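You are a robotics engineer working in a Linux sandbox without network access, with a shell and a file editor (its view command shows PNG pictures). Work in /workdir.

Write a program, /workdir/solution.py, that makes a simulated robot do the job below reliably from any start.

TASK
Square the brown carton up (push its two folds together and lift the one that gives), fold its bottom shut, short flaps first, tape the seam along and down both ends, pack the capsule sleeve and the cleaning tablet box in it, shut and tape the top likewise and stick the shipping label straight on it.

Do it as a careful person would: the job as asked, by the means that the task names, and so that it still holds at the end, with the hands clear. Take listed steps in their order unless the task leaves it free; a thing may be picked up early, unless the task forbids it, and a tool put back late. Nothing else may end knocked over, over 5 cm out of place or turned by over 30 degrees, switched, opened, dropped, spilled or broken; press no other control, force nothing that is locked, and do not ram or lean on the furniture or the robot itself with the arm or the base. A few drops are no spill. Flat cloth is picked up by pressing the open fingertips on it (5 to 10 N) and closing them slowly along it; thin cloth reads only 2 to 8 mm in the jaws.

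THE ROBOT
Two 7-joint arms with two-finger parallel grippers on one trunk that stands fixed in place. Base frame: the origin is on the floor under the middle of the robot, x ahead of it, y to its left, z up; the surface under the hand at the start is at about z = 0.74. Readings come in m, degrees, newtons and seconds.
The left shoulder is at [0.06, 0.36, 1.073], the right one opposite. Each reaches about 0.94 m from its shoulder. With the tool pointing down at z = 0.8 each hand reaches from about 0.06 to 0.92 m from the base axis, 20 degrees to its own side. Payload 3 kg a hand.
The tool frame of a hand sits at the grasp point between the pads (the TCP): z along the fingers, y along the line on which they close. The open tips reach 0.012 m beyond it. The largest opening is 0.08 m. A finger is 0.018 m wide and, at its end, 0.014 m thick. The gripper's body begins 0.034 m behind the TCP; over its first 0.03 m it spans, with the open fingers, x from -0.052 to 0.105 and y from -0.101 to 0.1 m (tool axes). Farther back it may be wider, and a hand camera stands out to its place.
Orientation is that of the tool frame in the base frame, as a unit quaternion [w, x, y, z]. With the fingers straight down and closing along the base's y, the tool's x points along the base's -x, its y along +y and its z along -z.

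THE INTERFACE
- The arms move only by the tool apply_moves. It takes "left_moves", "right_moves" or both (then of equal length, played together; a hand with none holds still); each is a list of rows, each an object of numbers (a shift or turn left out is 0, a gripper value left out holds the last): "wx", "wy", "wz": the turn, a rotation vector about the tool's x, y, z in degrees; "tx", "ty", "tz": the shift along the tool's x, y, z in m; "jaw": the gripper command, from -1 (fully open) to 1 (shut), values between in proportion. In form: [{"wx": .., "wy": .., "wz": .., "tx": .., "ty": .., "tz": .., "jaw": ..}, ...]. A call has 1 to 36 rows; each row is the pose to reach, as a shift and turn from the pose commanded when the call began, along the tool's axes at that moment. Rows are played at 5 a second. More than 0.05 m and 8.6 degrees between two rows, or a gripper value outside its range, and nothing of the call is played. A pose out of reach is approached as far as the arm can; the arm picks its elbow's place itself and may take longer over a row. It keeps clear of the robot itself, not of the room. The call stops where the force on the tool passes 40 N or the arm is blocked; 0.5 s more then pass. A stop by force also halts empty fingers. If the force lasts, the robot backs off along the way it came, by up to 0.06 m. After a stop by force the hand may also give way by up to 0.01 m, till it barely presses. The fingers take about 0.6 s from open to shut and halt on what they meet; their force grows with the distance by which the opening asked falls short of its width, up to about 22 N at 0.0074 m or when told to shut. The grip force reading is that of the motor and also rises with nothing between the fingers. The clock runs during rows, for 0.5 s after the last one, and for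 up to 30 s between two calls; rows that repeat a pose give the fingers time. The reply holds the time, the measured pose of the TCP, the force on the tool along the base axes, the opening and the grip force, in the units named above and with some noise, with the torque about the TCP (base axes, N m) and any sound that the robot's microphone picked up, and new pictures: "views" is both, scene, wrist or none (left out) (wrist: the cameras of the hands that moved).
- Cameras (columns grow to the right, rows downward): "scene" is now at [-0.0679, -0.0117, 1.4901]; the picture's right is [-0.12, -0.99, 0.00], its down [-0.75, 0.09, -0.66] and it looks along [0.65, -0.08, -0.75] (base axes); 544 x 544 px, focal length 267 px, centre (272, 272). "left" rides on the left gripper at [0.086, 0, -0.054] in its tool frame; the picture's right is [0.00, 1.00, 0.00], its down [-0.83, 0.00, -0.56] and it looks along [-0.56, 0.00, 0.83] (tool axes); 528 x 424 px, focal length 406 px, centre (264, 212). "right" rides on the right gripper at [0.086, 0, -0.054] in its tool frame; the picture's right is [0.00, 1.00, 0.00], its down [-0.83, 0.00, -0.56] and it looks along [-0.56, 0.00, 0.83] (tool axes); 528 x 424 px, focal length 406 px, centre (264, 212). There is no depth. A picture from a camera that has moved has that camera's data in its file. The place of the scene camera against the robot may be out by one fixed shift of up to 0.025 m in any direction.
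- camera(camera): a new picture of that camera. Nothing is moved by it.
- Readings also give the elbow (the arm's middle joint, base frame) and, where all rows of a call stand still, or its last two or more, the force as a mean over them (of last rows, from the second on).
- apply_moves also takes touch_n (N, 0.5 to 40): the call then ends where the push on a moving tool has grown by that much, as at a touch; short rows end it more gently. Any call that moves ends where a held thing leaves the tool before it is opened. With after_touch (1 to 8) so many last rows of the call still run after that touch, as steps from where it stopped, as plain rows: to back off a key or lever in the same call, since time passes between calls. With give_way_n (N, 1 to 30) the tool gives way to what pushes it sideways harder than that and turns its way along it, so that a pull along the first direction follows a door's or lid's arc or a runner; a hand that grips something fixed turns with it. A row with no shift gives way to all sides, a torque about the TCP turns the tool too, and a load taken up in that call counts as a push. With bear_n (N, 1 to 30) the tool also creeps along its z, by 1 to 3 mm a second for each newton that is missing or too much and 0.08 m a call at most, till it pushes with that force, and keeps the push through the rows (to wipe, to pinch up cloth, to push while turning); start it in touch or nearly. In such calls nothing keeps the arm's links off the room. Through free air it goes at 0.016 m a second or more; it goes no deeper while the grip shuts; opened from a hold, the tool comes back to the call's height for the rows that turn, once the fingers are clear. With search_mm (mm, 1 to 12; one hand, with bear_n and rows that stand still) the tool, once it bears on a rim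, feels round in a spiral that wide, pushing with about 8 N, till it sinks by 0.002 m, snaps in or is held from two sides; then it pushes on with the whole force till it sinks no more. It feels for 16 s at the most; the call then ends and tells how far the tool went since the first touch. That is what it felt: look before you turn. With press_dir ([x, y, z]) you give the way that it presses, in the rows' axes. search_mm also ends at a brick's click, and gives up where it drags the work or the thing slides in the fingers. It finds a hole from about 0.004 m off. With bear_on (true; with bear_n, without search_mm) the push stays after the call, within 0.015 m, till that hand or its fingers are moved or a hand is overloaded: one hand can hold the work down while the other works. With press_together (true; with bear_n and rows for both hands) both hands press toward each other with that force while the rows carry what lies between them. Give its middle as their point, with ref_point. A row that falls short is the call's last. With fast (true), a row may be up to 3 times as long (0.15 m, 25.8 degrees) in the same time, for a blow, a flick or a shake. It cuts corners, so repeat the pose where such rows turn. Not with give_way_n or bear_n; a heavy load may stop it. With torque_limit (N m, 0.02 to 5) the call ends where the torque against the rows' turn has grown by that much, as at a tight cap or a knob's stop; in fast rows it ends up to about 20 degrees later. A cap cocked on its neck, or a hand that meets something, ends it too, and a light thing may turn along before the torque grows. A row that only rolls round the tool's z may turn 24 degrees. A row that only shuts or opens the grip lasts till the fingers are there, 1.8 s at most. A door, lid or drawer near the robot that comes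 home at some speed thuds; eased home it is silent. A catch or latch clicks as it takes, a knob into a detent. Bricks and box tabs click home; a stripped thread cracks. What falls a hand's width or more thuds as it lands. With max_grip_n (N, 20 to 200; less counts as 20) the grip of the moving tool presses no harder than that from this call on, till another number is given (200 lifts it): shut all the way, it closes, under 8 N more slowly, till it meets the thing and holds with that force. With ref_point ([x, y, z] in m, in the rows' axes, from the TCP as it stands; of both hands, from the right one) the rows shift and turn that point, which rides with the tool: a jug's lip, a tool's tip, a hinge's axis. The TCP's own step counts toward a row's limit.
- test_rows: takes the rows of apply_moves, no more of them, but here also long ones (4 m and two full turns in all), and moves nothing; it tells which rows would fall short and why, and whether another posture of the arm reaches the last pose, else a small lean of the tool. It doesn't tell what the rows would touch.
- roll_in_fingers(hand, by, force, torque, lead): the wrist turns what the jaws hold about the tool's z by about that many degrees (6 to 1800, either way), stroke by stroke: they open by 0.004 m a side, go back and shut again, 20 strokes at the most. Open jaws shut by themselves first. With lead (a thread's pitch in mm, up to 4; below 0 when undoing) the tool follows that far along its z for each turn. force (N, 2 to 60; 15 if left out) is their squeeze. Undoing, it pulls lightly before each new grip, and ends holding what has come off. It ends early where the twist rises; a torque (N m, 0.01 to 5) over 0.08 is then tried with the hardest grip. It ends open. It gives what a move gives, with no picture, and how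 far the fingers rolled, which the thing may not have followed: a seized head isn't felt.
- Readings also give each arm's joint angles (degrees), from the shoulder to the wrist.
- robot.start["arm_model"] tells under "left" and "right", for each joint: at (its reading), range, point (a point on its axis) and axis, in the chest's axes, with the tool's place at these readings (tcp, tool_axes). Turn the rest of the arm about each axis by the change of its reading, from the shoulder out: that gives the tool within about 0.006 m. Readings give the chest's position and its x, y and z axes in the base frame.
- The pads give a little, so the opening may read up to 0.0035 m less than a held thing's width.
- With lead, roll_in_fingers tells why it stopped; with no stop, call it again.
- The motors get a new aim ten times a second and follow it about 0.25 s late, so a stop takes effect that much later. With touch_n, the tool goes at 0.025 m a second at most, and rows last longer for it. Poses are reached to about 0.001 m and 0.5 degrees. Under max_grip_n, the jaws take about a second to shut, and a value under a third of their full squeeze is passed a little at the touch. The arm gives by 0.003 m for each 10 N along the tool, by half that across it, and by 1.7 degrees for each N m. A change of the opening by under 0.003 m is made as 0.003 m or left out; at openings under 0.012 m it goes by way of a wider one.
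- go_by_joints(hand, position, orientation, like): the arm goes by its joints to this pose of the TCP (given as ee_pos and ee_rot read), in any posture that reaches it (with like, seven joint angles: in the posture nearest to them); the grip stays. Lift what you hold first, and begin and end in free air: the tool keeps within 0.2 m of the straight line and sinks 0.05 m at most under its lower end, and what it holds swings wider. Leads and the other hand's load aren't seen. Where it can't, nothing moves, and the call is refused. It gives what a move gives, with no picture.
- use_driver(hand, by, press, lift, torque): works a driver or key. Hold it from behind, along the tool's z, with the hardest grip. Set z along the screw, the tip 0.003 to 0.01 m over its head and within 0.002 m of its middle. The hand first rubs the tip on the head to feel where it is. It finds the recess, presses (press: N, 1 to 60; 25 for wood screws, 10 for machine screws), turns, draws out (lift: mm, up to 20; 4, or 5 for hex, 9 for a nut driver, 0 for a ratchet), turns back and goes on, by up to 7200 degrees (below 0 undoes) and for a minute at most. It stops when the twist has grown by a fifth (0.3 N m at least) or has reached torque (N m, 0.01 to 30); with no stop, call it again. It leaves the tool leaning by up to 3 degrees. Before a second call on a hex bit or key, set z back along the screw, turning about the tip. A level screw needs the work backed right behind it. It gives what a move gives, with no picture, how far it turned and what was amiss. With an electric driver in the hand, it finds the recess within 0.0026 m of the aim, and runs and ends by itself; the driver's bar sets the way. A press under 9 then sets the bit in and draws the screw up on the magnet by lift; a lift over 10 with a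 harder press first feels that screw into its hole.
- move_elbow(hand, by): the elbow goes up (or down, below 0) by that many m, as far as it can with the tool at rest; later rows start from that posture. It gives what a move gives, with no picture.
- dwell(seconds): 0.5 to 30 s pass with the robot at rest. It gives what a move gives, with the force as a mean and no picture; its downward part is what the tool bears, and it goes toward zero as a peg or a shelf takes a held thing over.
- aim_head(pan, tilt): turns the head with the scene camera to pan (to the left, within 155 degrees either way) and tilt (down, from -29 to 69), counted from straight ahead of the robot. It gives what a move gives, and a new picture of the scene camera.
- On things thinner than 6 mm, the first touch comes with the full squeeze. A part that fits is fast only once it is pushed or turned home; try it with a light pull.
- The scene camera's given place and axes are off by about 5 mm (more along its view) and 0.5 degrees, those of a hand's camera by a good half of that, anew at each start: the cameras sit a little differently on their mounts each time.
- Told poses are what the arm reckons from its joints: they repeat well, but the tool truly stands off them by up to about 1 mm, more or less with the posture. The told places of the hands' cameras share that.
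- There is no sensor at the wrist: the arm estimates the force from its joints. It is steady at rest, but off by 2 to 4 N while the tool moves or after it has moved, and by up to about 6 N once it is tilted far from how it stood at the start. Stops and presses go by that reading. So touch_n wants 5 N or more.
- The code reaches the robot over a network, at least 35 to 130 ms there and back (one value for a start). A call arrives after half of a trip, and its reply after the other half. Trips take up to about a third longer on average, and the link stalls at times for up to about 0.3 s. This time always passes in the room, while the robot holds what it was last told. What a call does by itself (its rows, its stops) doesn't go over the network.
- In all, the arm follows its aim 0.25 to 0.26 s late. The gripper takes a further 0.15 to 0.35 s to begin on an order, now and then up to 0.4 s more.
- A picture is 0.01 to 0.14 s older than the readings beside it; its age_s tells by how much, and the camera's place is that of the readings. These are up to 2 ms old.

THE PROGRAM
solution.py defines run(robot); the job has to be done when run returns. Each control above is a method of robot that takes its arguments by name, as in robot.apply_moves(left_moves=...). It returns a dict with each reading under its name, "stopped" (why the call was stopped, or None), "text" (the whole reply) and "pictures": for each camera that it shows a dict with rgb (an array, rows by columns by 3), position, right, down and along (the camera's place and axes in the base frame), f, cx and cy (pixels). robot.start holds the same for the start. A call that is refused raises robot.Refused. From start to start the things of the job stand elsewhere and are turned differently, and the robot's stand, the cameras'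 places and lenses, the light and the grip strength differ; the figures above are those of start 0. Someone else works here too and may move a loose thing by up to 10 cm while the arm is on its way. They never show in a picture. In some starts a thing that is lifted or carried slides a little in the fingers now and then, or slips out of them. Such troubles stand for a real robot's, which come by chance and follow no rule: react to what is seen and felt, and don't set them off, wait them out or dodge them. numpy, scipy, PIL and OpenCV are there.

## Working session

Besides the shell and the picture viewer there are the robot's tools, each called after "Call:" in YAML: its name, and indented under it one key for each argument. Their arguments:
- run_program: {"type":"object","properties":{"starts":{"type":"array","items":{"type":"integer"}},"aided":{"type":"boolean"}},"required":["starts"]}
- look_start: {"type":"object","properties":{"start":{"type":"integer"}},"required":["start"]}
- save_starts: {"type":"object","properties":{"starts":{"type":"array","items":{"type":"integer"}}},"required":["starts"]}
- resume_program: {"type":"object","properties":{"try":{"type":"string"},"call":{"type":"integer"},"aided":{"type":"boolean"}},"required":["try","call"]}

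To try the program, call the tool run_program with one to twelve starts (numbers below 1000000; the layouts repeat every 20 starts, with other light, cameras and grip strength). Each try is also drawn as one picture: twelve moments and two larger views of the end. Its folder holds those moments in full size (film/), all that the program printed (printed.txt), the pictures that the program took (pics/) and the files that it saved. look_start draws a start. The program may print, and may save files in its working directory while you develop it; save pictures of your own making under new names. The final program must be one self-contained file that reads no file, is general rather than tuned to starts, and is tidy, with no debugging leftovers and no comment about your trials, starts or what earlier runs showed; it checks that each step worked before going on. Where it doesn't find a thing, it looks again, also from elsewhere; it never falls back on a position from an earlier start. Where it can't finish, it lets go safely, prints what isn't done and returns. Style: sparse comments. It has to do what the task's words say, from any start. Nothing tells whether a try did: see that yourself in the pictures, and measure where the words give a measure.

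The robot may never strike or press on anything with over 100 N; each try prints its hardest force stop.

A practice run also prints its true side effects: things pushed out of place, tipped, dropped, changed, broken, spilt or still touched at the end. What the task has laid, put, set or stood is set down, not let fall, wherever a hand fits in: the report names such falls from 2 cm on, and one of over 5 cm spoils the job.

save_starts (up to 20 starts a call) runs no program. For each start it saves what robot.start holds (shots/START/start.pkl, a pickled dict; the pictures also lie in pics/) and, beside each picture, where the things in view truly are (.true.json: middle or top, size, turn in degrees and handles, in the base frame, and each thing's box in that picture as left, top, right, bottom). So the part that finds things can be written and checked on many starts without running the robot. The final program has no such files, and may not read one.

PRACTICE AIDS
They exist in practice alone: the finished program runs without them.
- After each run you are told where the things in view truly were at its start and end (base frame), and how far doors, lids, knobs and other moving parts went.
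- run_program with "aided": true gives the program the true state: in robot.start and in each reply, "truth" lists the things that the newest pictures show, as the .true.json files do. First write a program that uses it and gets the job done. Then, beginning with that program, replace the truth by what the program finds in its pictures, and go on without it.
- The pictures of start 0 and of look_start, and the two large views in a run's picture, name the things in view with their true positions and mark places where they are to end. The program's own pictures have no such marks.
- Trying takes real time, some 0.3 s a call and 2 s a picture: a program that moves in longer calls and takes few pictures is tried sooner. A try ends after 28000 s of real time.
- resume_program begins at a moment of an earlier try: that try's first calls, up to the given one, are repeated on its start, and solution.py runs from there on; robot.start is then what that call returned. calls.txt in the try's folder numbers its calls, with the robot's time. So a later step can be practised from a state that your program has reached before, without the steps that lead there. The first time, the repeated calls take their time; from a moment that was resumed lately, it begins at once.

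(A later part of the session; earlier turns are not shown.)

```bash
cd /workdir && cat src/f_job.py src/g_run.py
```

```text
SHAPES = {CARTON: flat_shape, GUN: gun_shape, LABEL: label_shape,
          SLEEVE: partial(goods_shape, SLEEVE), TABLETS: partial(goods_shape, TABLETS)}
Load = collections.namedtuple("Load", "name least_gap rest")
Step = collections.namedtuple("Step", "what do check", defaults=[lambda: None])


class Job:
    def __init__(self, robot):
        self.robot, self.bot = robot, Bot(robot)
        self.lenses = {camera: Lens() for camera in HANDS}
        self.places, self.edge, self.clutter, self.bench = {}, 0.0, None, None
        self.held, self.blocked, self.doubted = {}, set(), np.zeros(3)
        self.seen, self.gun_rest, self.gun_retreat, self.peeling = None, None, [], None

    def picture(self, camera):
        return self.robot.camera(camera=camera)["pictures"][camera]

    def view(self, camera):
        self.seen = View(self.picture(camera), self.lenses[camera], self.edge, self.bot.gap(camera))
        return self.seen

    def home(self, hands=(R, L)):
        for h in hands:
            if np.linalg.norm(self.bot.aim[h][0] - HOME[h][0]) > 0.01:
                self.bot.enter({h: [HOME[h]]})

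    def alone(self, h, poses, gap):
        self.home([OTHER[h]])
        self.bot.enter({h: poses}, {h: gap})

    def look(self, h, target, distance, lean=20):
        h = OTHER[h] if h in self.held else h
        self.alone(h, [view_pose(h, target, distance, lean)], 0.08)
        return self.view(h)

    def search(self, name, shape, views):
        """Looks for a thing in these views and, while it isn't found, from other places."""
        lookouts = [(L, V(0.5, 0.0, TABLE)), (R, V(0.5, -0.4, TABLE)), (L, V(0.5, 0.3, TABLE)), (R, V(0.65, -0.1, TABLE))]
        while True:
            match, place = max((view.search(name, shape) for view in views), key=lambda result: result[0])
            if match > 0.5:
                return place
            if not lookouts:
                raise Failed(f"the {name} wasn't found")
            views = [self.look(*lookouts.pop(0), 0.42)]

    def locate(self, name, shape=None, extras=((),), near=None):
        """A close look at a thing. Gives its place, then the shape's arguments, for which extras holds guesses."""
        shape, place = shape or SHAPES[name], self.places[name] if near is None else near
        for lean in (20, 20, 30, 12):
            corners = placed(np.vstack(shape(*extras[0])), place)
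            middle, span = (corners.max(0) + corners.min(0)) / 2, np.ptp(corners, axis=0)
            view = self.look(L if place[1] > -0.2 else R, middle, 0.25 + 0.5 * span[2] + 0.3 * span[1], lean)
            fitted, match = view.fit(name, shape, [(*place, *extra) for extra in extras], (0.016, 0.016, 6, *[16] * len(extras[0])))
            self.note(name, fitted, match)
            if match > 0.65 and np.linalg.norm(fitted[:2] - place[:2]) < 0.04:
                self.places[name] = fitted[:3]
                return fitted
            place = fitted[:3] if match > 0.65 else self.search(name, partial(shape, *extras[0]), [view])
        raise Failed(f"the {name} doesn't look as it should")

    def confirm(self, name, h, slack=(0.012, 0.012, 10), parts=None):
        """A last look from right beside a thing. A place that was looked at anew after a doubt is trusted."""
        place = self.places[name]
        fitted, match = self.view(h).fit(name, lambda: parts or SHAPES[name](), [place], (0.006, 0.006, 3), 4, whole=False)
        self.note("confirm", name[:3], (fitted - place) * (1000, 1000, 1), match)
        if (match < 0.5 or np.any(abs(fitted - place) > slack)) and np.any(abs(self.doubted - place) > slack):
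            self.doubted = place
            raise Failed(f"the {name} seems to have been moved")

    def note(self, *a):
        pass

    def see_tube(self, far=0.121):
        if abs(self.locate(CARTON, lambda lean: tube_shape(lean, far), [(0,)])[3]) > 12:
            raise Failed("the carton isn't square")

    def see_flaps(self, z, short, long, goods=()):
        guesses = [(short, long), (0, 0), (85, 0), (85, 50), (85, -65)]
        *_, short_is, long_is = self.locate(CARTON, partial(box_shape, z), guesses)
        if (short_is > 12) != (short > 12) or abs(long_is - long) > 22:
            raise Failed("the flaps don't stand as they should")
        for name in goods:
            if not self.seen.holds(name, self.places[CARTON]):
                raise Failed(f"the {name} isn't in the carton")

    def room(self, *names, extra=()):
        return Room(self.clutter, *extra, *(solid(BODIES[name], self.places[name]) for name in names))

    def both(self, place, pose, values):
        self.bot.play({h: [on(place, pose(h, v)) for v in values] for h in HANDS})

    def survey(self):
        self.bot.enter({h: [LOOKOUT[h]] for h in HANDS}, {h: 0.08 for h in HANDS})
        pictures = {h: [self.picture(h)] for h in HANDS}
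        self.bot.move_all({h: [rolled(LOOKOUT[h], -SIDE[h] * a) for a in (15, 30, 45)] for h in HANDS})
        for h in HANDS:
            self.lenses[h].calibrate(pictures[h] + [self.picture(h)], self.bot.gap(h))
        starts = sum((View(pictures[h][0], self.lenses[h]).table_starts() for h in HANDS), [])
        if len(starts) < 5:
            raise Failed("the table's edge wasn't found")
        self.edge = float(np.percentile(starts, 25))
        views = [View(pictures[h][0], self.lenses[h], self.edge) for h in HANDS]
        self.places = {name: self.search(name, shape, views) for name, shape in SHAPES.items()}
        self.clutter = clutter(views, self.places)
        self.bench = choose_bench(self.room(GUN, LABEL), self.room(*SIZE), self.edge)

    def choose_flat(self):
        return choose_flat(self.room(GUN, LABEL), self.room(*SIZE), self.edge, self.places[CARTON], self.bench)

    def make_room(self):
        """Sets the goods aside if they lie in the carton's path, or could not be taken once it stands."""
        gun = placed(hand_points([GUN_GRASP], 0.05), self.places[GUN])
        swept = Room(traced(np.vstack([bench_sweep(self.bench), opening_sweep(self.places[CARTON], self.choose_flat(), self.bench), gun])))
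        for name, others in ((TABLETS, ()), (SLEEVE, (TABLETS,))):
            later = self.room(GUN, LABEL, *others, extra=[solid(OPEN_CARTON, self.bench)])
            now = self.room(*(other for other in self.places if other != name))
            in_the_way = swept.clearance(placed(filled(BODIES[name][0], 0.03), self.places[name])) < 0.012
            way = None if in_the_way else first_in_reach(name, packings(name, self.places[name], later, self.bench), self.bot.arms)
            if way is None or way.roll or way.cramped > 0.02:
                way = self.take_goods(name, parkings(name, self.locate(name), now, later, swept, self.edge))
                self.set_down(way.hand, *way.onward[:-1])
                self.places[name] = way.goal

    def check_held(self, h):
        name, least_gap, _ = self.held[h]
        if self.bot.gap(h) < least_gap:
            del self.held[h]
            self.places[name] = V(*self.bot.pose(h)[0][:2], self.places[name][2])
            raise Failed(f"the {name} slipped out")

    def set_down(self, h, *poses):
        *over, pose = poses
        self.bot.move(h, *over, shifted(pose, 0.025 * Z))
        self.check_held(h)
        self.bot.creep(h, pose, touch_n=10)
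        self.check_held(h)
        self.bot.jaws(h, self.bot.gap(h) + 0.024)
        del self.held[h]
        self.bot.move(h, shifted(pose, 0.05 * Z), raised(pose, 1.0))

    def take_goods(self, name, ways):
        way = first_in_reach(name, (way for way in ways if (way.hand, way.lean, way.roll) not in self.blocked), self.bot.arms)
        if way is None:
            raise Failed(f"the {name} is out of reach")
        bot, h, (pose, lifted) = self.bot, way.hand, taking_poses(name, way)
        self.note("take", h, str(way.end.round(2)), way.lean, way.roll, way.cramped, "" if way.goal is None else str(way.goal.round(2)))
        self.alone(h, [shifted(pose, 0.07 * Z), pose, lifted, *way.onward], SIZE[name][1] + 0.022)
        self.confirm(name, h)
        self.blocked.add((h, way.lean, way.roll))
        bot.lower(h, pose)
        self.blocked.clear()
        for width in SIZE[name][1:]:
            bot.jaws(h, width - 0.005)
            if bot.gap(h) > width - 0.003:
                break
        self.held[h] = Load(name, width - 0.0035, pose)
        self.note("grip", bot.gap(h), bot.last[h + "_finger_force"])
        bot.move(h, shifted(pose, 0.02 * Z), lifted)
        self.check_held(h)
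        return way

    def slide_carton(self):
        for _ in range(4):
            start = self.locate(CARTON)
            flat = self.choose_flat()
            if np.linalg.norm((flat - start) * (1, 1, 0.003)) < 0.012:
                return
            h = L if start[1] + flat[1] > -0.1 else R
            over, press = (touch(V(0, 0, TABLE + z), down(), -Z, 0.08) for z in (0.03, 0.0035))
            self.alone(h, [on(start, over), on(flat, press)], 0.08)
            self.confirm(CARTON, h)
            self.bot.creep(h, on(start, press))
            self.bot.play({h: path(self.bot.aim[h], [on(flat, press)], 0.008, 2)})
            self.bot.move(h, on(flat, over), raised(on(flat, over), 0.95))
            self.places[CARTON] = flat
        self.locate(CARTON)

    def square(self):
        self.slide_carton()
        bot, place = self.bot, self.places[CARTON]
        K = axes(place)[1]
        outside = {h: shifted(on(place, square_pose(h, 2)), K @ Y * SIDE[h] * 0.012) for h in HANDS}
        bot.enter({h: [shifted(outside[h], 0.012 * Z), *(on(place, square_pose(h, a)) for a in (45, 90))] for h in (R, L)}, {L: 0.0, R: 0.046})
        self.confirm(CARTON, L, (0.05, 0.015, 6))
        bot.creep(L, shifted(outside[L], 0.003 * Z), step=0.002)
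        bot.creep(L, shifted(outside[L], -0.005 * Z), step=0.0005, touch_n=6)
        error = np.clip(bot.pose(L)[0][2] + 0.0015 - outside[L][0][2], -0.002, 0.003) * Z

        def pose(h, a, press=0.003):
            return shifted(square_pose(h, a, push, press), error * (h == L))

        bot.move_all({L: [shifted(outside[L], error)], R: [outside[R]]}, step=0.005)
        push, rest = 0.0, bot.force(R)
        bot.creep(L, on(place, pose(L, 2)))
        for push in steps(-0.003, 0.03, 0.003):
            bot.creep(R, on(place, pose(R, 2)))
            if (rest - bot.force(R)) @ K @ Y > 18:
                break
        self.note("push", error[2], push, rest - bot.force(R))
        self.both(place, pose, steps(2, 131, 4))
        bot.dwell(25)
        bot.play({R: [on(place, pose(R, a, 0.001)) for a in steps(131, 92, 4)]})
        bot.creep(R, shifted(bot.aim[R], K @ V(0, -0.012, 0.008)), step=0.002)
        bot.move_all({h: [shifted(bot.aim[h], K @ V(0, SIDE[h] * 0.03, 0.1))] for h in HANDS})
        self.places[CARTON] = place + (*K[:2, 1] * 0.01, 0)

    def flip(self, number):
        flip, start = FLIPS[number], self.places[CARTON]
        end = lying_place(self.bench) if flip[1] == LYING else self.bench

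        def pose(h, k, lift=0.0, out=-0.002):
            return on(part_way(start, end, k), flip_pose(h, flip, k, lift, out))

        def play(values):
            self.bot.play({h: [pose(h, *v) for v in values] for h in HANDS})

        self.bot.enter({h: [pose(h, 0, 0.08, 0.045), pose(h, 0), pose(h, 0.3, 0.015), pose(h, 0.6, 0.015), pose(h, 1)] for h in (R, L)},
                       {h: 0.0 for h in HANDS})
        self.note("peek", [tube_shape(), box_shape(UPSIDE_DOWN), tube_shape(0, HALF[2])][number])
        self.bot.move_all({h: [pose(h, 0, 0, 0.0185)] for h in HANDS})
        play([(0, 0, out) for out in (0.0125, 0.0075, 0.0035, 0.0015, 0, -0.002, -0.002)])
        play([(0, lift) for lift in (0.002, 0.006, 0.011, 0.015)] + [(k * k * (3 - 2 * k), 0.015) for k in steps(0, 1, 1 / 25)]
             + [(1, lift) for lift in (0.011, 0.007, 0.004, 0.002, 0.0005, 0)])
        play([(1, 0, out) for out in (0.0005, 0.0035, 0.0115, 0.0215)] + [(1, up, 0.0215 + up / 4) for up in steps(0, 0.16, 0.04)])
        self.places[CARTON] = V(*end)

    def bend(self, pose, angles, gap, seconds, away, hover=0.015):
        """Both hands bend two opposite flaps together, so that the carton stays put, and hold them till the creases set."""
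        bot, place, (start, limit, back) = self.bot, self.places[CARTON], angles
        bot.enter({h: [on(place, shifted(pose(h, start, hover), 0.03 * Z)), *(on(place, pose(h, a)) for a in (start, 10, 90, limit))]
                   for h in (R, L)}, {h: gap for h in HANDS})
        self.note("peek", box_shape(pose.args[0], 85 * (pose.func is long_pose), start if pose.func is long_pose else -70 * (limit == 139)))
        bot.move_all({h: [on(place, pose(h, start, hover))] for h in HANDS}, step=0.015)
        self.both(place, lambda h, off: pose(h, start, off), hover * V(0.66, 0.33, 0.13, 0))
        self.both(place, pose, [*steps(start, -10, 4)] * (start < -10) + [*steps(max(start, -10), 40, 2.8), *steps(40, limit, 4.5)])
        bot.dwell(seconds)
        self.both(place, pose, steps(limit, back, 5))
        bot.move_all({h: [shifted(bot.aim[h], axes(place)[1] @ (away * (SIDE[h], SIDE[h], 1)))] for h in HANDS})

    def fold_short_flaps(self, z):
        self.bend(partial(short_pose, z), (0, 152 if z == UPSIDE_DOWN else 139, 65), 0.08, 25, V(0, 0.05, 0.13))

    def fold_long_flaps(self, z):
        self.bend(partial(long_pose, z), (0 if z == UPSIDE_DOWN else -75, 92, 30), 0.06, 20, V(-0.03, 0, 0.1))

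    def spread_flaps(self):
        self.bend(partial(spread_pose, UPRIGHT), (0, 115, 45), 0.06, 3, 0.1 * Z, 0.008)

    def take_gun(self):
        bot, pose = self.bot, on(self.places[GUN], GUN_GRASP)
        above, high = shifted(pose, 0.05 * Z), shifted(pose, GUN_LIFT)
        bot.enter({R: [high, above, pose]}, {R: 0.05})
        bot.move(R, above)
        self.confirm(GUN, R)
        bot.lower(R, pose)
        bot.jaws(R, 0.0)
        self.gun_rest = self.gun_rest or pose
        self.held[R] = Load(GUN, 0.015, self.gun_rest)
        bot.move(R, above, high)
        self.check_held(R)

    def tape(self, z):
        bot, place, end = self.bot, self.places[CARTON], HALF[1]

        def holding(along, *ups):
            return [on(place, hold_pose(z, along, up)) for up in ups]

        def roll(points, sound=""):
            bot.heard = ""
            bot.play({R: [on(place, gun_pose(z, *point)) for point in points]})
            self.note("roll", bot.force(R), bot.heard)
            if sound not in bot.heard:
                raise Failed("the tape wasn't cut" if sound == "snap" else "the tape didn't take")

        self.locate(GUN)
        self.home([R])
        bot.enter({L: holding(-0.053, 0.13)}, like=HOLDING_POSTURE)
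        self.note("peek", box_shape(z, 88, 50))
        bot.move(L, *holding(-0.053, 0.055), gap=0.08)
        bot.creep(L, *holding(-0.053, 0.02))
        bot.creep(L, *holding(-0.053, -0.004), gap=0.06)
        self.take_gun()
        detour = [on(place, pose) for pose in gun_detour(z)]
        bot.move(R, *detour)
        self.gun_retreat = detour[-2::-1]
        self.check_held(R)
        bot.move(R, on(place, gun_pose(z, end + 0.022, -0.05)), step=0.005)
        roll([(end + out, -0.05) for out in steps(0.022, 0.001, 0.002)])
        roll([(end + 0.001, up) for up in steps(-0.05, 0, 0.005)]
             + [(end + np.interp(up, (0, 0.014), (0.001, 0.003)), up) for up in steps(0, 0.014, 0.003)], "rip")
        roll([(end - s, np.interp(s, (0.01, 0.02), (0.014, 0.0095))) for s in steps(-0.003, 0.035, 0.003)], "rip")
        bot.creep(L, *holding(-0.053, 0.02), step=0.005)
        bot.move(L, on(place, shifted(hold_pose(z, -0.05, 0.04), -0.11 * X)))
        self.gun_retreat = [on(place, gun_pose(z, -end - 0.13, 0.05, -110))]
        roll([(end - s, 0.0095, np.interp(s, (0.04, 0.19), (-85, -141))) for s in steps(0.035, 0.2, 0.006)], "rip")
        bot.move(L, *holding(0.04, 0.04, 0.008))
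        bot.creep(L, *holding(0.04, -0.003))
        roll([(-end - 0.0095 * np.sin(a), 0.0095 * np.cos(a), -141) for a in np.radians(steps(-15, 75, 15))]
             + [(-end - np.interp(up, (-0.012, 0), (0.004, 0.009)), up, -141) for up in steps(0, -0.052, 0.005)])
        roll([(-end - out, -0.052, -141) for out in steps(0.004, 0.13, 0.008)], "snap")
        bot.move_all({R: self.gun_retreat, L: holding(0.04, 0.1)})
        self.gun_retreat = []
        self.set_down(R, shifted(self.gun_rest, GUN_LIFT), self.gun_rest)
        self.gun_rest = None

    def pack(self, name, others):
        bot, place = self.bot, self.places[CARTON]
        if self.seen.holds(name, place):
            return
        room = self.room(GUN, LABEL, *others, extra=[solid(OPEN_CARTON, place)])
        way = self.take_goods(name, packings(name, self.locate(name), room, place))
        h, (*over, inside) = way.hand, way.onward
        bot.move(h, *over)
        self.check_held(h)
        bot.lower(h, inside, 0.015)
        bot.jaws(h, self.held.pop(h).least_gap + 0.0095)
        bot.move(h, shifted(bot.aim[h], 0.03 * Z), raised(bot.aim[h], 1.0), step=0.025)

    def take_label(self):
        bot, label, place = self.bot, self.locate(LABEL), self.places[CARTON]
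        room = self.room(GUN, extra=[solid(box_shape(UPRIGHT), place)])
        h, swing, pitch = self.peeling = choose_peeling(label, place, room, bot.arms, self.blocked)
        self.note("peel", *self.peeling)
        _, before, *bent, peeled, lifted = poses = peel_poses(h, swing, label, pitch)
        self.blocked.add(self.peeling)
        bot.enter({L: [ASIDE]} if h == R else {R: [HOME[R]]})
        bot.enter({h: poses}, {h: 0.045})
        self.blocked.clear()
        self.confirm(LABEL, h)
        bot.move(h, before)
        bot.move(h, bent[0], step=0.01)
        bot.play({h: bent + bent[-1:] * 5}, {h: [*np.linspace(0.045, 0.014, len(bent))] + [0.0] * 5})
        self.held[h] = Load(LABEL, -1, bent[-1])
        bot.creep(h, peeled)
        bot.move(h, lifted, step=0.012)

    def stick_label(self):
        if not self.held:
            self.take_label()
        bot, place, (h, swing, _) = self.bot, self.places[CARTON], self.peeling
        *laying, free, away = poses = lay_poses(h, swing, place)
        other = OTHER[h]

        def dab(along, *ups):
            return [on(place, dab_pose(other, along, up)) for up in ups]

        bot.enter({h: poses})
        self.note("peek", None)
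        bot.enter({other: dab(0.11, 0.12) + dab(0.035, 0) + dab(-0.05, 0)}, {other: 0.03})
        bot.creep(h, *laying)
        bot.move(other, *dab(0.02, 0.02))
        bot.creep(other, *dab(0.02, -0.004))
        del self.held[h]
        bot.jaws(h, 0.012)
        bot.creep(h, free, step=0.002)
        bot.move(h, away)
        self.home([h])
        for along in (0.02, 0.047, 0.0, -0.02, -0.047):
            bot.creep(other, *dab(along, 0.006, -0.004, -0.004, 0.006))
        bot.move(other, raised(bot.aim[other], 1.0))

    def see_label(self):
        place = self.places[CARTON]
        goal = V(*placed(LABEL_ACROSS * X, place)[:2], place[2] + 90)
        off = self.locate(LABEL, partial(label_shape, UPRIGHT + HALF[2]), near=goal) - goal
        if np.linalg.norm(off[:2]) > 0.03 or abs(wrap(off[2], 180)) > 8:
            raise Failed("the label isn't straight on the carton")

    def withdraw(self, keep=None):
        """Lifts the hands off the work, puts back what they hold, and takes them home."""
        bot, retreat, self.gun_retreat = self.bot, self.gun_retreat, []
        calmly = partial(contextlib.suppress, Failed, self.robot.Refused)
        bot.sync(*HANDS)
        for h in list(self.held):
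            with calmly():
                self.check_held(h)
        if retreat:
            with calmly():
                bot.move(R, shifted(bot.aim[R], 0.02 * Z), *retreat, step=0.02)
        for h in sorted(HANDS, key=lambda h: -bot.aim[h][0][2]):
            back = shifted(bot.aim[h], 0.02 * Z - 0.015 * bot.aim[h][1][:, 2])
            if back[0][2] < 1.03:
                with calmly():
                    bot.move(h, back, levelled(back), step=0.02)
        for h in sorted(HANDS, key=lambda h: h not in self.held):
            with calmly():
                if h in self.held and self.held[h].name != keep:
                    rest = self.held[h].rest
                    bot.enter({h: [shifted(rest, 0.1 * Z), rest]})
                    self.set_down(h, rest)
            with calmly():
                self.home([h])

    def steps(self):
        flaps, bottom, top = partial(partial, self.see_flaps), UPSIDE_DOWN, UPRIGHT
        return [Step("look the table over", self.survey),
                Step("make room", self.make_room),
                Step("square the carton up", self.square, self.see_tube),
                Step("stand it bottom up", partial(self.flip, 0), flaps(bottom, 0, 0)),
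                Step("fold the bottom's short flaps", partial(self.fold_short_flaps, bottom), flaps(bottom, 85, 0)),
                Step("fold the bottom's long flaps", partial(self.fold_long_flaps, bottom), flaps(bottom, 85, 52)),
                Step("tape the bottom", partial(self.tape, bottom), flaps(bottom, 90, 90)),
                Step("lay the carton on its side", partial(self.flip, 1), partial(self.see_tube, HALF[2])),
                Step("stand it upright", partial(self.flip, 2), flaps(top, 0, 0)),
                Step("spread the top's long flaps", self.spread_flaps, flaps(top, 0, -65)),
                Step("pack the capsule sleeve", partial(self.pack, SLEEVE, [TABLETS]), flaps(top, 0, -65, [SLEEVE])),
                Step("pack the tablet box", partial(self.pack, TABLETS, []), flaps(top, 0, -65, SIZE)),
                Step("fold the top's short flaps", partial(self.fold_short_flaps, top), flaps(top, 85, -65)),
                Step("fold the top's long flaps", partial(self.fold_long_flaps, top), flaps(top, 85, 48)),
                Step("tape the top", partial(self.tape, top), flaps(top, 90, 90)),
                Step("stick the label on", self.stick_label, self.see_label)]

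    def carry_out(self, before, step):
        """Does a step. After a trouble it looks whether the step before still stands, else whether this one came off."""
        for attempt in range(5):
            try:
                if attempt and not self.stands(before):
                    step.check()
                    return True
                step.do()
                step.check()
                return True
            except (Failed, self.robot.Refused) as trouble:
                print(f"Trouble in the step '{step.what}': {trouble}")
                self.note("trouble")
                self.withdraw(keep=LABEL)
        return False

    def stands(self, step):
        with contextlib.suppress(Failed):
            step.check()
            return True
        return False


def run(robot):
    job = Job(robot)
    plan, done = job.steps(), 0
    try:
        while done < len(plan) and job.carry_out(plan[max(0, done - 1)], plan[done]):
            done += 1
    finally:
        job.withdraw()
        print("Not done: " + "; ".join(step.what for step in plan[done:]) if done < len(plan) else "The job is done.")
```

```bash
cd /workdir && cat src/z_dev.py mkdev.py x.sh; ls runs | tail -20
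```

```text
import base64, pickle, sys, traceback, zlib
np.set_printoptions(precision=3, suppress=True, linewidth=200)
#STATE
LOG = open("log.txt", "w", buffering=1)
VERBOSE = FIRST > 0


def log(*a, loud=False):
    print(*a, file=LOG)
    if loud or VERBOSE:
        print(*a)


WATCH = {"capsule sleeve": "cap", "cleaning tablet box": "tab", "red tape gun": "gun", "label feeder": "feeder", "brown carton": "carton"}


class Spy:
    def __init__(self, robot):
        self.r, self.start, self.Refused, self.n, self.T, self.t = robot, robot.start, robot.Refused, CALL0, {}, 0
        self.last, self.seen, self.inhand = robot.start, {}, {}

    def watch(self, reply):
        for t in reply.get("truth", []):
            n = WATCH.get(t["name"])
            if n is None:
                continue
            c = V(*t["centre"])
            poses = {}
            for h in HANDS:
                w, x, y, z = self.last[h + "_ee_rot"]
                poses[h] = V(*self.last[h + "_ee_pos"]), Rotation.from_quat([x, y, z, w]).as_matrix()
            h = min(HANDS, key=lambda h: np.linalg.norm(poses[h][0] - c))
            d = np.linalg.norm(poses[h][0] - c)
            holder = [k for k, v in self.job.held.items() if v[0][:3] == n or v[0] == GUN and n == "gun"]
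            if holder:
                rel = poses[holder[0]][1].T @ (c - poses[holder[0]][0])
                if n in self.inhand and np.linalg.norm(rel - self.inhand[n]) > 0.004:
                    log("  SLID", self.n, n, (1000 * self.inhand[n]).round(), (1000 * rel).round(), t["yaw"], t.get("tilt"), loud=np.linalg.norm(rel - self.inhand[n]) > 0.008 and not (n != 'gun' and poses[holder[0]][0][2] < 0.83 and self.t > 400))
                    self.inhand[n] = rel
                self.inhand.setdefault(n, rel)
            else:
                if n in self.seen and n not in self.inhand and np.linalg.norm(c - self.seen[n][0]) > 0.015 and (n != "carton" or min(d, self.seen[n][1]) > 0.19):
                    log("  MOVED", n, "calls", self.seen[n][2], self.n, "t%.0f" % self.t, self.seen[n][0], c, "tcp %.2f>%.2f" % (self.seen[n][1], d), loud=n != "carton" or self.n - self.seen[n][2] < 3)
                self.inhand.pop(n, None)
            self.seen[n] = c, d, self.n

    def __getattr__(self, name):
        def call(**kw):
            before = self.last
            try:
                reply = getattr(self.r, name)(**kw)
            except self.Refused as e:
                log("  ! refused", name, kw.get("hand"), str(e)[:150], loud=name != "go_by_joints")
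                raise
            self.n += 1
            self.t = reply.get("time_s", self.t)
            if "time_s" in reply:
                self.last = reply
            for line in reply["text"].split("\n"):
                if "short" in line or "leant" in line or ("heard" in line and "rip" not in line and "snap" not in line) or "stopped in" in line:
                    log("  !", self.n, line[:200 if "short" in line else 100], loud="as much as was asked" not in line)
            if name == "go_by_joints":
                h = kw["hand"]
                arm, q0, q1 = self.job.bot.arms[h], *(np.radians(r[h + "_joint angles"]) for r in (before, reply))
                poses = [arm.forward(q0 + (q1 - q0) * k)[:2] for k in np.linspace(0, 1, 15)]
                tops = np.array([p - r[:, 2] * d for p, r in poses for d in (0.21, 0.255)])
                lamp = np.maximum(1.39 - tops[:, 2], 0.57 - 0.47 * (tops[:, 2] - 1.39) - tops[:, 0])[tops[:, 1] > -0.25]
                print("  J", self.n, h[0], *np.degrees(q0).round().astype(int), ">", *np.degrees(q1).round().astype(int), "low %.2f lamp %.2f" % (hand_points(poses)[:, 2].min(), lamp.min(initial=1) - 0.05), file=LOG)
            self.T = {t["name"].replace("brown carton ", ""): t for t in reply.get("truth", [])} or self.T
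            self.watch(reply)
            return reply
        return call


def true_place(T, name):
    if name in SIZE:
        t = T.get("capsule sleeve" if name == SLEEVE else "cleaning tablet box")
        return t and V(*t["centre"][:2], t["yaw"])
    if name == LABEL:
        t = T.get("shipping label")
        return t and V(*t["centre"][:2], t["yaw"] + 90)
    if name == GUN:
        t = T.get("red tape gun")
        return t and V(*t["handles"][0][:2], t["yaw"])
    w = T.get("back wall")
    if w and w["now"] > 170:
        a = wrap(np.degrees(np.arctan2(w["axis"][1], w["axis"][0])), 180)
        return V(*(V(*w["centre"]) + rot(Z, a) @ V(0, 0.07, 0))[:2], a)
    for a, c, turn in (("left", "right", 0), ("back", "front", 90)):
        for end in ("bottom", "top"):
            if f"{a} {end} flap" in T and f"{c} {end} flap" in T:
                p, q = (np.array(T[f"{n} {end} flap"]["pivot"]) for n in (a, c))
                if abs(p[2] - q[2]) < 0.02 and p[2] > 0.825:
                    return V(*(p + q)[:2] / 2, np.degrees(np.arctan2(*(p - q)[1::-1])) - 90 + turn)
    if w and abs(w["axis"][2]) < 0.3:
        return V(*w["centre"][:2], np.degrees(np.arctan2(w["axis"][1], w["axis"][0])))


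def short(v):
    if isinstance(v, (np.ndarray, tuple, list)):
        v = np.asarray(v, float)
        return str(v.round().astype(int) if abs(v).max() > 1.2 and not isinstance(v, tuple) else v.round(3)).replace("  ", " ")
    return "%.4f" % v if isinstance(v, (float, np.floating)) else str(v)[:40]


def note(self, tag, *a):
    T = self.robot.T
    if tag in SHAPES:
        p = true_place(T, tag)
        err = "?" if p is None else "%.0f %.0f %.1f" % (*(a[0] - [*p, *a[0][3:]])[:2] * 1000, wrap(a[0][2] - p[2], 180))
        fl = " ".join(f"{n[0]}{n.split()[1][0]}{t['now']:.0f}" for n, t in sorted(T.items()) if "now" in t and n[0] in "bl") if tag == CARTON else ""
        log(" ", tag[:3], "%.3f %.3f" % tuple(a[0][:2]), a[0][2:].round(1), "m%.2f" % a[1], "err", err, fl, loud=a[1] < 0.65)
    elif tag == "peek":
        out = []
        for h in HANDS:
            v = View(self.picture(h), self.lenses[h], self.edge, self.bot.gap(h))
            if a[0]:
                f, m = v.fit(CARTON, lambda: a[0], [self.places[CARTON]], (0.006, 0.006, 3), 4, whole=False)
                out += [short((f - self.places[CARTON]) * (1000, 1000, 1)), "%.2f" % m]
        log("  peek", self.robot.n, *out)
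    elif tag == "trouble":
        log("  TROUBLE c%d" % self.robot.n, [f.name for f in traceback.extract_tb(sys.exc_info()[2])][1:], loud=True)
        log([(self.bot.pose(h)[0], self.bot.last[h + "_joint angles"]) for h in HANDS])
        self.picture("scene")
    else:
        log(" ", tag, *map(short, a))


Job.note = note


def run(robot):
    spy = Spy(robot)
    state = pickle.loads(zlib.decompress(base64.b64decode(STATE))) if STATE else None
    if state:
        spy.start = {**robot.start, **state["start"]}
    job = spy.job = Job(spy)
    if state:
        job.__dict__.update(state["job"])
        job.bot.aim = state["aim"]
        job.seen = type("Blind", (), {"holds": lambda *a: False})()
        for c in HANDS:
            d = state["lenses"][c]
            job.lenses[c].__dict__.update(d if isinstance(d, dict) else {"tint": d[0], "shift": d[1]})

    def save(k):
        pickle.dump({"call": spy.n, "start": {n: spy.start[n] for n in ("arm_model", "chest position")}, "aim": job.bot.aim,
                     "lenses": {c: l.__dict__ for c, l in job.lenses.items()},
                     "job": {n: v for n, v in job.__dict__.items() if n not in ("robot", "bot", "lenses", "seen")}}, open(f"state{k}.pkl", "wb"))

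    plan = job.steps()
    for k in range(FIRST, min(LAST, len(plan))):
        save(k)
        log(k, plan[k].what[:24], "t%.0f c%d" % (spy.t, spy.n))
        if not job.carry_out(plan[max(0, k - 1)], plan[k]):
            log("GAVE UP", k, loud=True)
            break
        if k == 0:
            log("  edge %.3f" % job.edge, "bench", job.bench, "flat", job.choose_flat())
    else:
        save(k + 1)
        log("END", k + 1, loud=True)
    if LAST >= len(plan):
        job.withdraw()
#!/usr/bin/env python
# mkdev.py FIRST LAST [run folder prefix]
import os,sys,glob,pickle,zlib,base64
first,last=int(sys.argv[1]),int(sys.argv[2]); state=''; call=0
if len(sys.argv)>3:
    d=glob.glob(f'/workdir/runs/{sys.argv[3]}*')[0]; raw=open(glob.glob(f'{d}/**/state{first}.pkl',recursive=True)[0],'rb').read()
    state=base64.b64encode(zlib.compress(raw)).decode(); call=pickle.loads(raw)['call']; print(d.split('/')[-1],'call',call)
s=''.join(open(f).read() for f in sorted(glob.glob('/workdir/src/[a-f]_*.py')))+open('/workdir/src/z_dev.py').read().replace('#STATE',f'FIRST, LAST, CALL0, TRIES, STATE = {first}, {last}, {call}, {os.environ.get("TRIES", 2)}, "{state}"')
open('/workdir/solution.py','w').write(s); compile(s,'s','exec')
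#!/bin/bash
# x.sh file [FIRST prefix]: dev build + experiment file (redefines run or Job methods)
/workdir/mkdev.py ${2:-0} ${3:-17} $4 && cat $1 >> /workdir/solution.py && python -m py_compile /workdir/solution.py
090_start11
091_start9
092_start9
093_start102
093_start103
093_start106
093_start112
094_start103
094_start106
094_start112
094_start117
095_start112
096_start112
097_start106
098_start106
099_start106
100_start120
100_start121
100_start122
100_start124
```

```bash
cd /workdir && ls runs/100_start120 runs/100_start120/film; grep -h peek runs/100*/log.txt; cat runs/100_start122/log.txt | head -60
```

```text
runs/100_start120:
calls.txt
film
film.png
log.txt
pics
printed.txt
solution.py
state0.pkl
state1.pkl
state10.pkl
state11.pkl
state12.pkl
state13.pkl
state14.pkl
state15.pkl
state16.pkl
state2.pkl
state3.pkl
state4.pkl
state5.pkl
state6.pkl
state7.pkl
state8.pkl
state9.pkl

runs/100_start120/film:
00_0s.png
01_32s.png
02_73s.png
03_98s.png
04_124s.png
05_176s.png
06_275s.png
07_347s.png
08_435s.png
09_541s.png
10_770s.png
11_885s.png
  peek 82 [ 2 1 -1] 0.94 [-1 6 0] 0.98
  peek 94 [-5 -2 -1] 0.89 [ 1 1 -2] 0.88
  peek 110 [2 2 1] 0.82 [-6 -1 9] 0.96
  peek 128 [ 2 3 -1] 0.76 [-2 1 -2] 0.95
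  peek 164 [ 1 -8 0] 0.86 [-2 0 0] 0.96
  peek 176 [ 3 -11  0] 0.87 [-5 -6 0] 0.94
  peek 190 [5 2 0] 0.78 [0. 0. 0.] 1.00
  peek 232 [ 3 -3 2] 0.87 [-8 4 2] 0.85
  peek 247 [-2 -2 -1] 0.89 [-9 4 0] 0.98
  peek 268 [ 3 -3 -2] 0.80 [-4 5 1] 0.98
  peek 318
  peek 63 [ 4 -1 0] 0.90 [-2 3 -1] 0.97
  peek 77 [-2 -2 -2] 0.96 [ 0 2 -2] 0.81
  peek 93 [3 1 1] 0.90 [-6 -2 8] 0.95
  peek 113 [ 0.   0.75 -0.375] 0.80 [0. 0. 0.] 0.00
  peek 150 [ 0.  -0.75  0.375] 0.75 [0. 0. 0.] 0.00
  peek 192 [ 0 -2 1] 0.75 [0. 0. 0.] 0.00
  peek 230 [ 2 -5 0] 0.84 [-2 0 1] 0.93
  peek 243 [ 6 -8 0] 0.86 [-5 -4 1] 0.93
  peek 258 [5 0 0] 0.68 [0. 0. 0.] 1.00
  peek 298 [ 2 -2 3] 0.77 [-8 3 1] 0.81
  peek 314 [ 0 -2 -1] 0.87 [-9 2 0] 0.96
  peek 337 [ 0 -3 2] 0.73 [0. 0. 0.] 0.00
  peek 387
  peek 97 [ 2 -1 0] 0.90 [1 3 0] 0.95
  peek 111 [-11 -1 -2] 0.84 [2 0 0] 0.91
  peek 127 [0 3 0] 0.83 [-7 -3 6] 0.98
  peek 145 [ 2 0 -1] 0.73 [ 0.   0.  -0.375] 0.96
  peek 180 [-1 -7 0] 0.82 [ 2 -1 1] 0.94
  peek 192 [ 2 -9 0] 0.86 [-2 -4 2] 0.83
  peek 206 [5 2 0] 0.78 [3 0 0] 1.00
  peek 248 [ 2 -4 1] 0.82 [-5 3 3] 0.89
  peek 263 [ 1 -5 -1] 0.91 [-5 2 1] 0.96
  peek 284 [ 0 -2 -1] 0.83 [-2 2 2] 0.96
  peek 334
  peek 82 [ 0.75 0.75 -0.75] 0.96 [2 4 0] 0.98
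  peek 96 [-8 0 -3] 0.88 [ 4 2 -1] 0.93
  peek 111 [2 3 0] 0.74 [-3 -2 9] 0.96
  peek 129 [ 2 2 -1] 0.75 [-5 1 1] 0.95
  peek 167 [-2 -5 0] 0.87 [2 1 0] 0.92
  peek 181 [-1 -6 1] 0.86 [-2 -2 1] 0.92
  peek 195 [4 2 0] 0.81 [6 0 0] 1.00
  peek 239 [ 1 -1 2] 0.90 [-4 5 2] 0.88
  peek 255 [-4 -3 -1] 0.95 [-8 3 0] 0.97
  peek 278 [ 0 -2 -1] 0.74 [-5 2 3] 0.92
  peek 329
0 look the table over t0 c0
  edge 0.230 bench [ 0.44 -0.17 -2.  ] flat [ 0.475 -0.18  20.   ]
1 make room t9 c8
  tab 0.608 -0.301 [63.3] m0.99 err 1 -2 0.3 
  take right [  0.61  -0.3  243.28] -14 0 0.0075 [   0.68   -0.54 -120.  ]
  confirm tab [ 0.  0.  -0.75] 0.9240
  grip 0.0441 18.2000
  cap 0.585 -0.047 [-64.4] m0.88 err -0 0 -0.4 
  take left [  0.58  -0.05 115.56] 0 0 0.0159 [   0.64    0.14 -150.  ]
  J 25 l 20 19 16 99 9 71 28 > 26 -5 2 131 0 54 -36 low 1.01 lamp 0.05
  confirm cap [ 0 -2 0] 0.9878
  grip 0.0390 14.7000
2 square the carton up t75 c34
  J 36 l 40 15 -21 106 6 60 47 > -3 -42 2 158 2 64 -2 low 1.02 lamp 0.01
  car 0.408 -0.270 [7.1] m0.93 err 1 -3 0.2 bb0 bt0 bw178 lb0 lw2
  J 41 r -14 -36 18 155 18 75 -11 > 10 -31 3 156 2 56 4 low 1.01 lamp 0.95
  confirm car [0. 0. 0.] 1.0000
  ! 44 stopped in row 7 (right hand): the force on the tool passed its limit at 40 N (the readings are from
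  TROUBLE c44 ['square', 'slide_carton', 'creep', 'play', 'take']
[(array([0.38, 0.36, 1.06]), [-2.6, -41.7, 2.4, 158.0, 1.9, 63.8, -1.6]), (array([ 0.409, -0.27 ,  0.765]), [12.1, 17.0, 1.1, 160.2, -5.5, 2.9, 11.4])]
  car 0.408 -0.270 [7.3] m0.93 err 1 -3 0.4 bb0 bt0 bw178 lb0 lt0 lw2
  confirm car [0. 0. 0.] 1.0000
  ! 53 stopped in row 3 (right hand): the force on the tool passed its limit at 41 N (the readings are from
  TROUBLE c53 ['square', 'slide_carton', 'play', 'take']
[(array([0.38, 0.36, 1.06]), [-2.6, -41.7, 2.3, 158.0, 1.9, 63.8, -1.6]), (array([ 0.411, -0.267,  0.764]), [12.1, 17.2, 0.7, 159.6, -8.7, 3.1, 14.0])]
  car 0.411 -0.268 [7.7] m0.94 err 1 -3 0.2 bb0 bt0 bw178 lb0 lw2
  confirm car [0. 0. 0.] 1.0000
  J 66 l -3 -42 2 158 2 64 -2 > 38 -12 -9 137 12 65 20 low 1.01 lamp 0.09
  car 0.475 -0.181 [18.9] m0.95 err 1 -3 -0.5 bb0 bt0 bw178 lb0 lt0 lw2
  confirm car [12 0 -1] 0.8118
  ! 74 stopped in row 11 (left hand): the force on the tool changed by as much as was asked; the commanded 
  push 0.0012 0.0150 [-6 17 -1]
  J 90 l -100 40 129 162 -29 24 -16 > 37 -16 -7 137 12 69 22 low 0.82 lamp 0.09
  car 0.473 -0.173 [18.1  0. ] m0.92 err -2 2 -0.5 bb0 bt0 bw92 lb-0 lt-0 lw88
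3 stand it bottom up t206 c92
  peek 97 [ 2 -1 0] 0.90 [1 3 0] 0.95
  J 103 r 0 18 -24 120 48 126 89 > -16 -38 -2 156 -1 62 -16 low 0.95 lamp 0.95
  car 0.443 -0.169 [ -5.   -0.5 -13.2] m0.73 err 3 0 -2.5 bb0 bw92 lb-0 lw88
4 fold the bottom's short  t239 c106
  peek 111 [-11 -1 -2] 0.84 [2 0 0] 0.91
  car 0.444 -0.169 [ -4.4  85.  -13.2] m0.75 err 4 -1 -2.5 bb-1 bw93 lb98 lw87
5 fold the bottom's long f t295 c121
  J 123 l 43 6 10 113 16 65 42 > 46 -38 -2 166 -31 35 62 low 1.02 lamp 0.13
  peek 127 [0 3 0] 0.83 [-7 -3 6] 0.98
  car 0.445 -0.166 [-5.9 85.  54. ] m0.94 err 2 2 -1.2 bb52 bw93 lb92 lt-0 lw87
6 tape the bottom t350 c136
  tap 0.363 -0.517 [-0.3] m0.81 err 2 -1 0.7 
  J 142 l 15 -43 -14 158 -10 65 9 > 57 -29 -29 157 -8 23 -16 low 1.04 lamp 0.17
  peek 145 [ 2 0 -1] 0.73 [ 0.   0.  -0.375] 0.96
  confirm tap [-2 0 0] 0.8658
  roll [ 0 6 -5] heard: rip
  roll [ 1 0 -6] heard: rip
  roll [ 1 1 -4] heard: rip
  roll [1 1 1] heard: rip, rip, rip, rip, rip
  roll [ 1 -4 -6] heard: rip, rip
  roll [ 1 1 -5] heard: snap
  car 0.444 -0.167 [-5.7 90.  79. ] m0.96 err 1 1 -0.6 bb90 bt1 bw93 lb92 lt-0 lw87
7 lay the carton on its si t437 c174
  J 176 l 66 8 -14 110 19 67 40 > 24 -19 -7 155 81 55 17 low 0.98 lamp 0.08
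  peek 180 [-1 -7 0] 0.82 [ 2 -1 1] 0.94
```

View /workdir/runs/100_start120/film.png

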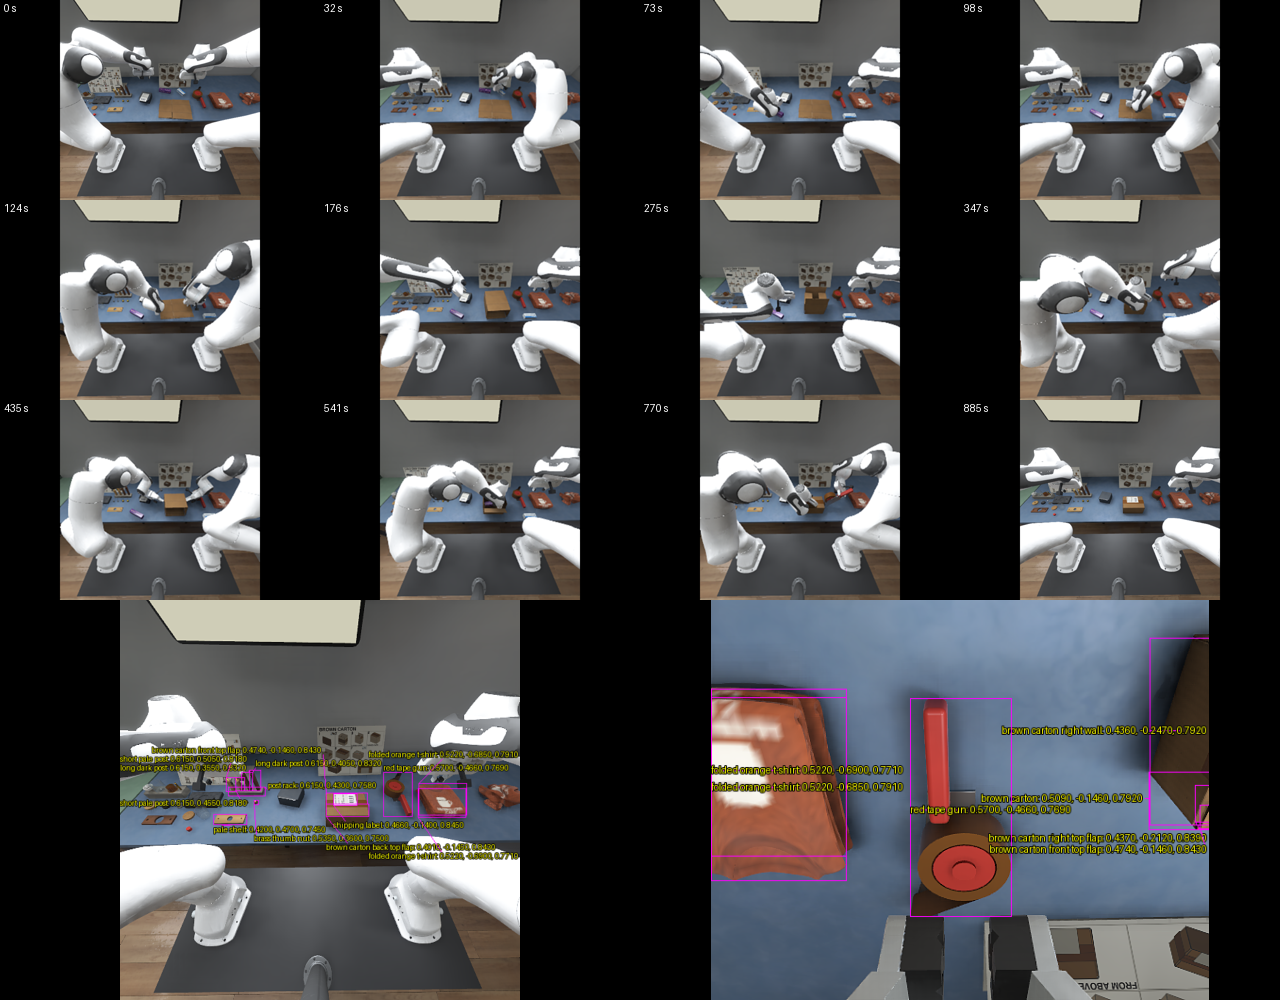

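```bash
cd /workdir && sed -n 38,66p runs/100_start122/calls.txt | cut -c1-260; ls runs/100_start122/pics | head -50
```

```text
38 82.1 s apply_moves
39 82.2 s camera
40 84.8 s apply_moves
41 86.3 s go_by_joints
42 88.7 s apply_moves
43 88.7 s camera
44 90.6 s apply_moves
45 90.7 s camera
46 94.4 s apply_moves
47 96.4 s apply_moves
48 98.5 s apply_moves
49 98.5 s camera
50 103.0 s apply_moves
51 103.0 s camera
52 105.0 s apply_moves
53 106.0 s apply_moves
54 106.1 s camera
55 109.9 s apply_moves
56 111.9 s apply_moves
57 113.9 s apply_moves
58 114.0 s camera
59 118.3 s apply_moves
60 118.4 s camera
61 120.4 s apply_moves
62 123.8 s apply_moves
63 125.8 s apply_moves
64 128.6 s apply_moves
65 129.8 s apply_moves
66 131.7 s go_by_joints
000_left.json
000_left.png
000_right.json
000_right.png
000_scene.json
000_scene.png
005_left.json
005_left.png
006_right.json
006_right.png
008_left.json
008_left.png
009_right.json
009_right.png
013_right.json
013_right.png
016_right.json
016_right.png
029_left.json
029_left.png
035_left.json
035_left.png
051_right.json
051_right.png
056_right.json
056_right.png
058_scene.json
058_scene.png
063_right.json
063_right.png
066_right.json
066_right.png
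069_scene.json
069_scene.png
074_right.json
074_right.png
077_right.json
077_right.png
087_left.json
087_left.png
092_left.json
092_left.png
116_left.json
116_left.png
121_left.json
121_left.png
122_right.json
122_right.png
133_left.json
133_left.png
```

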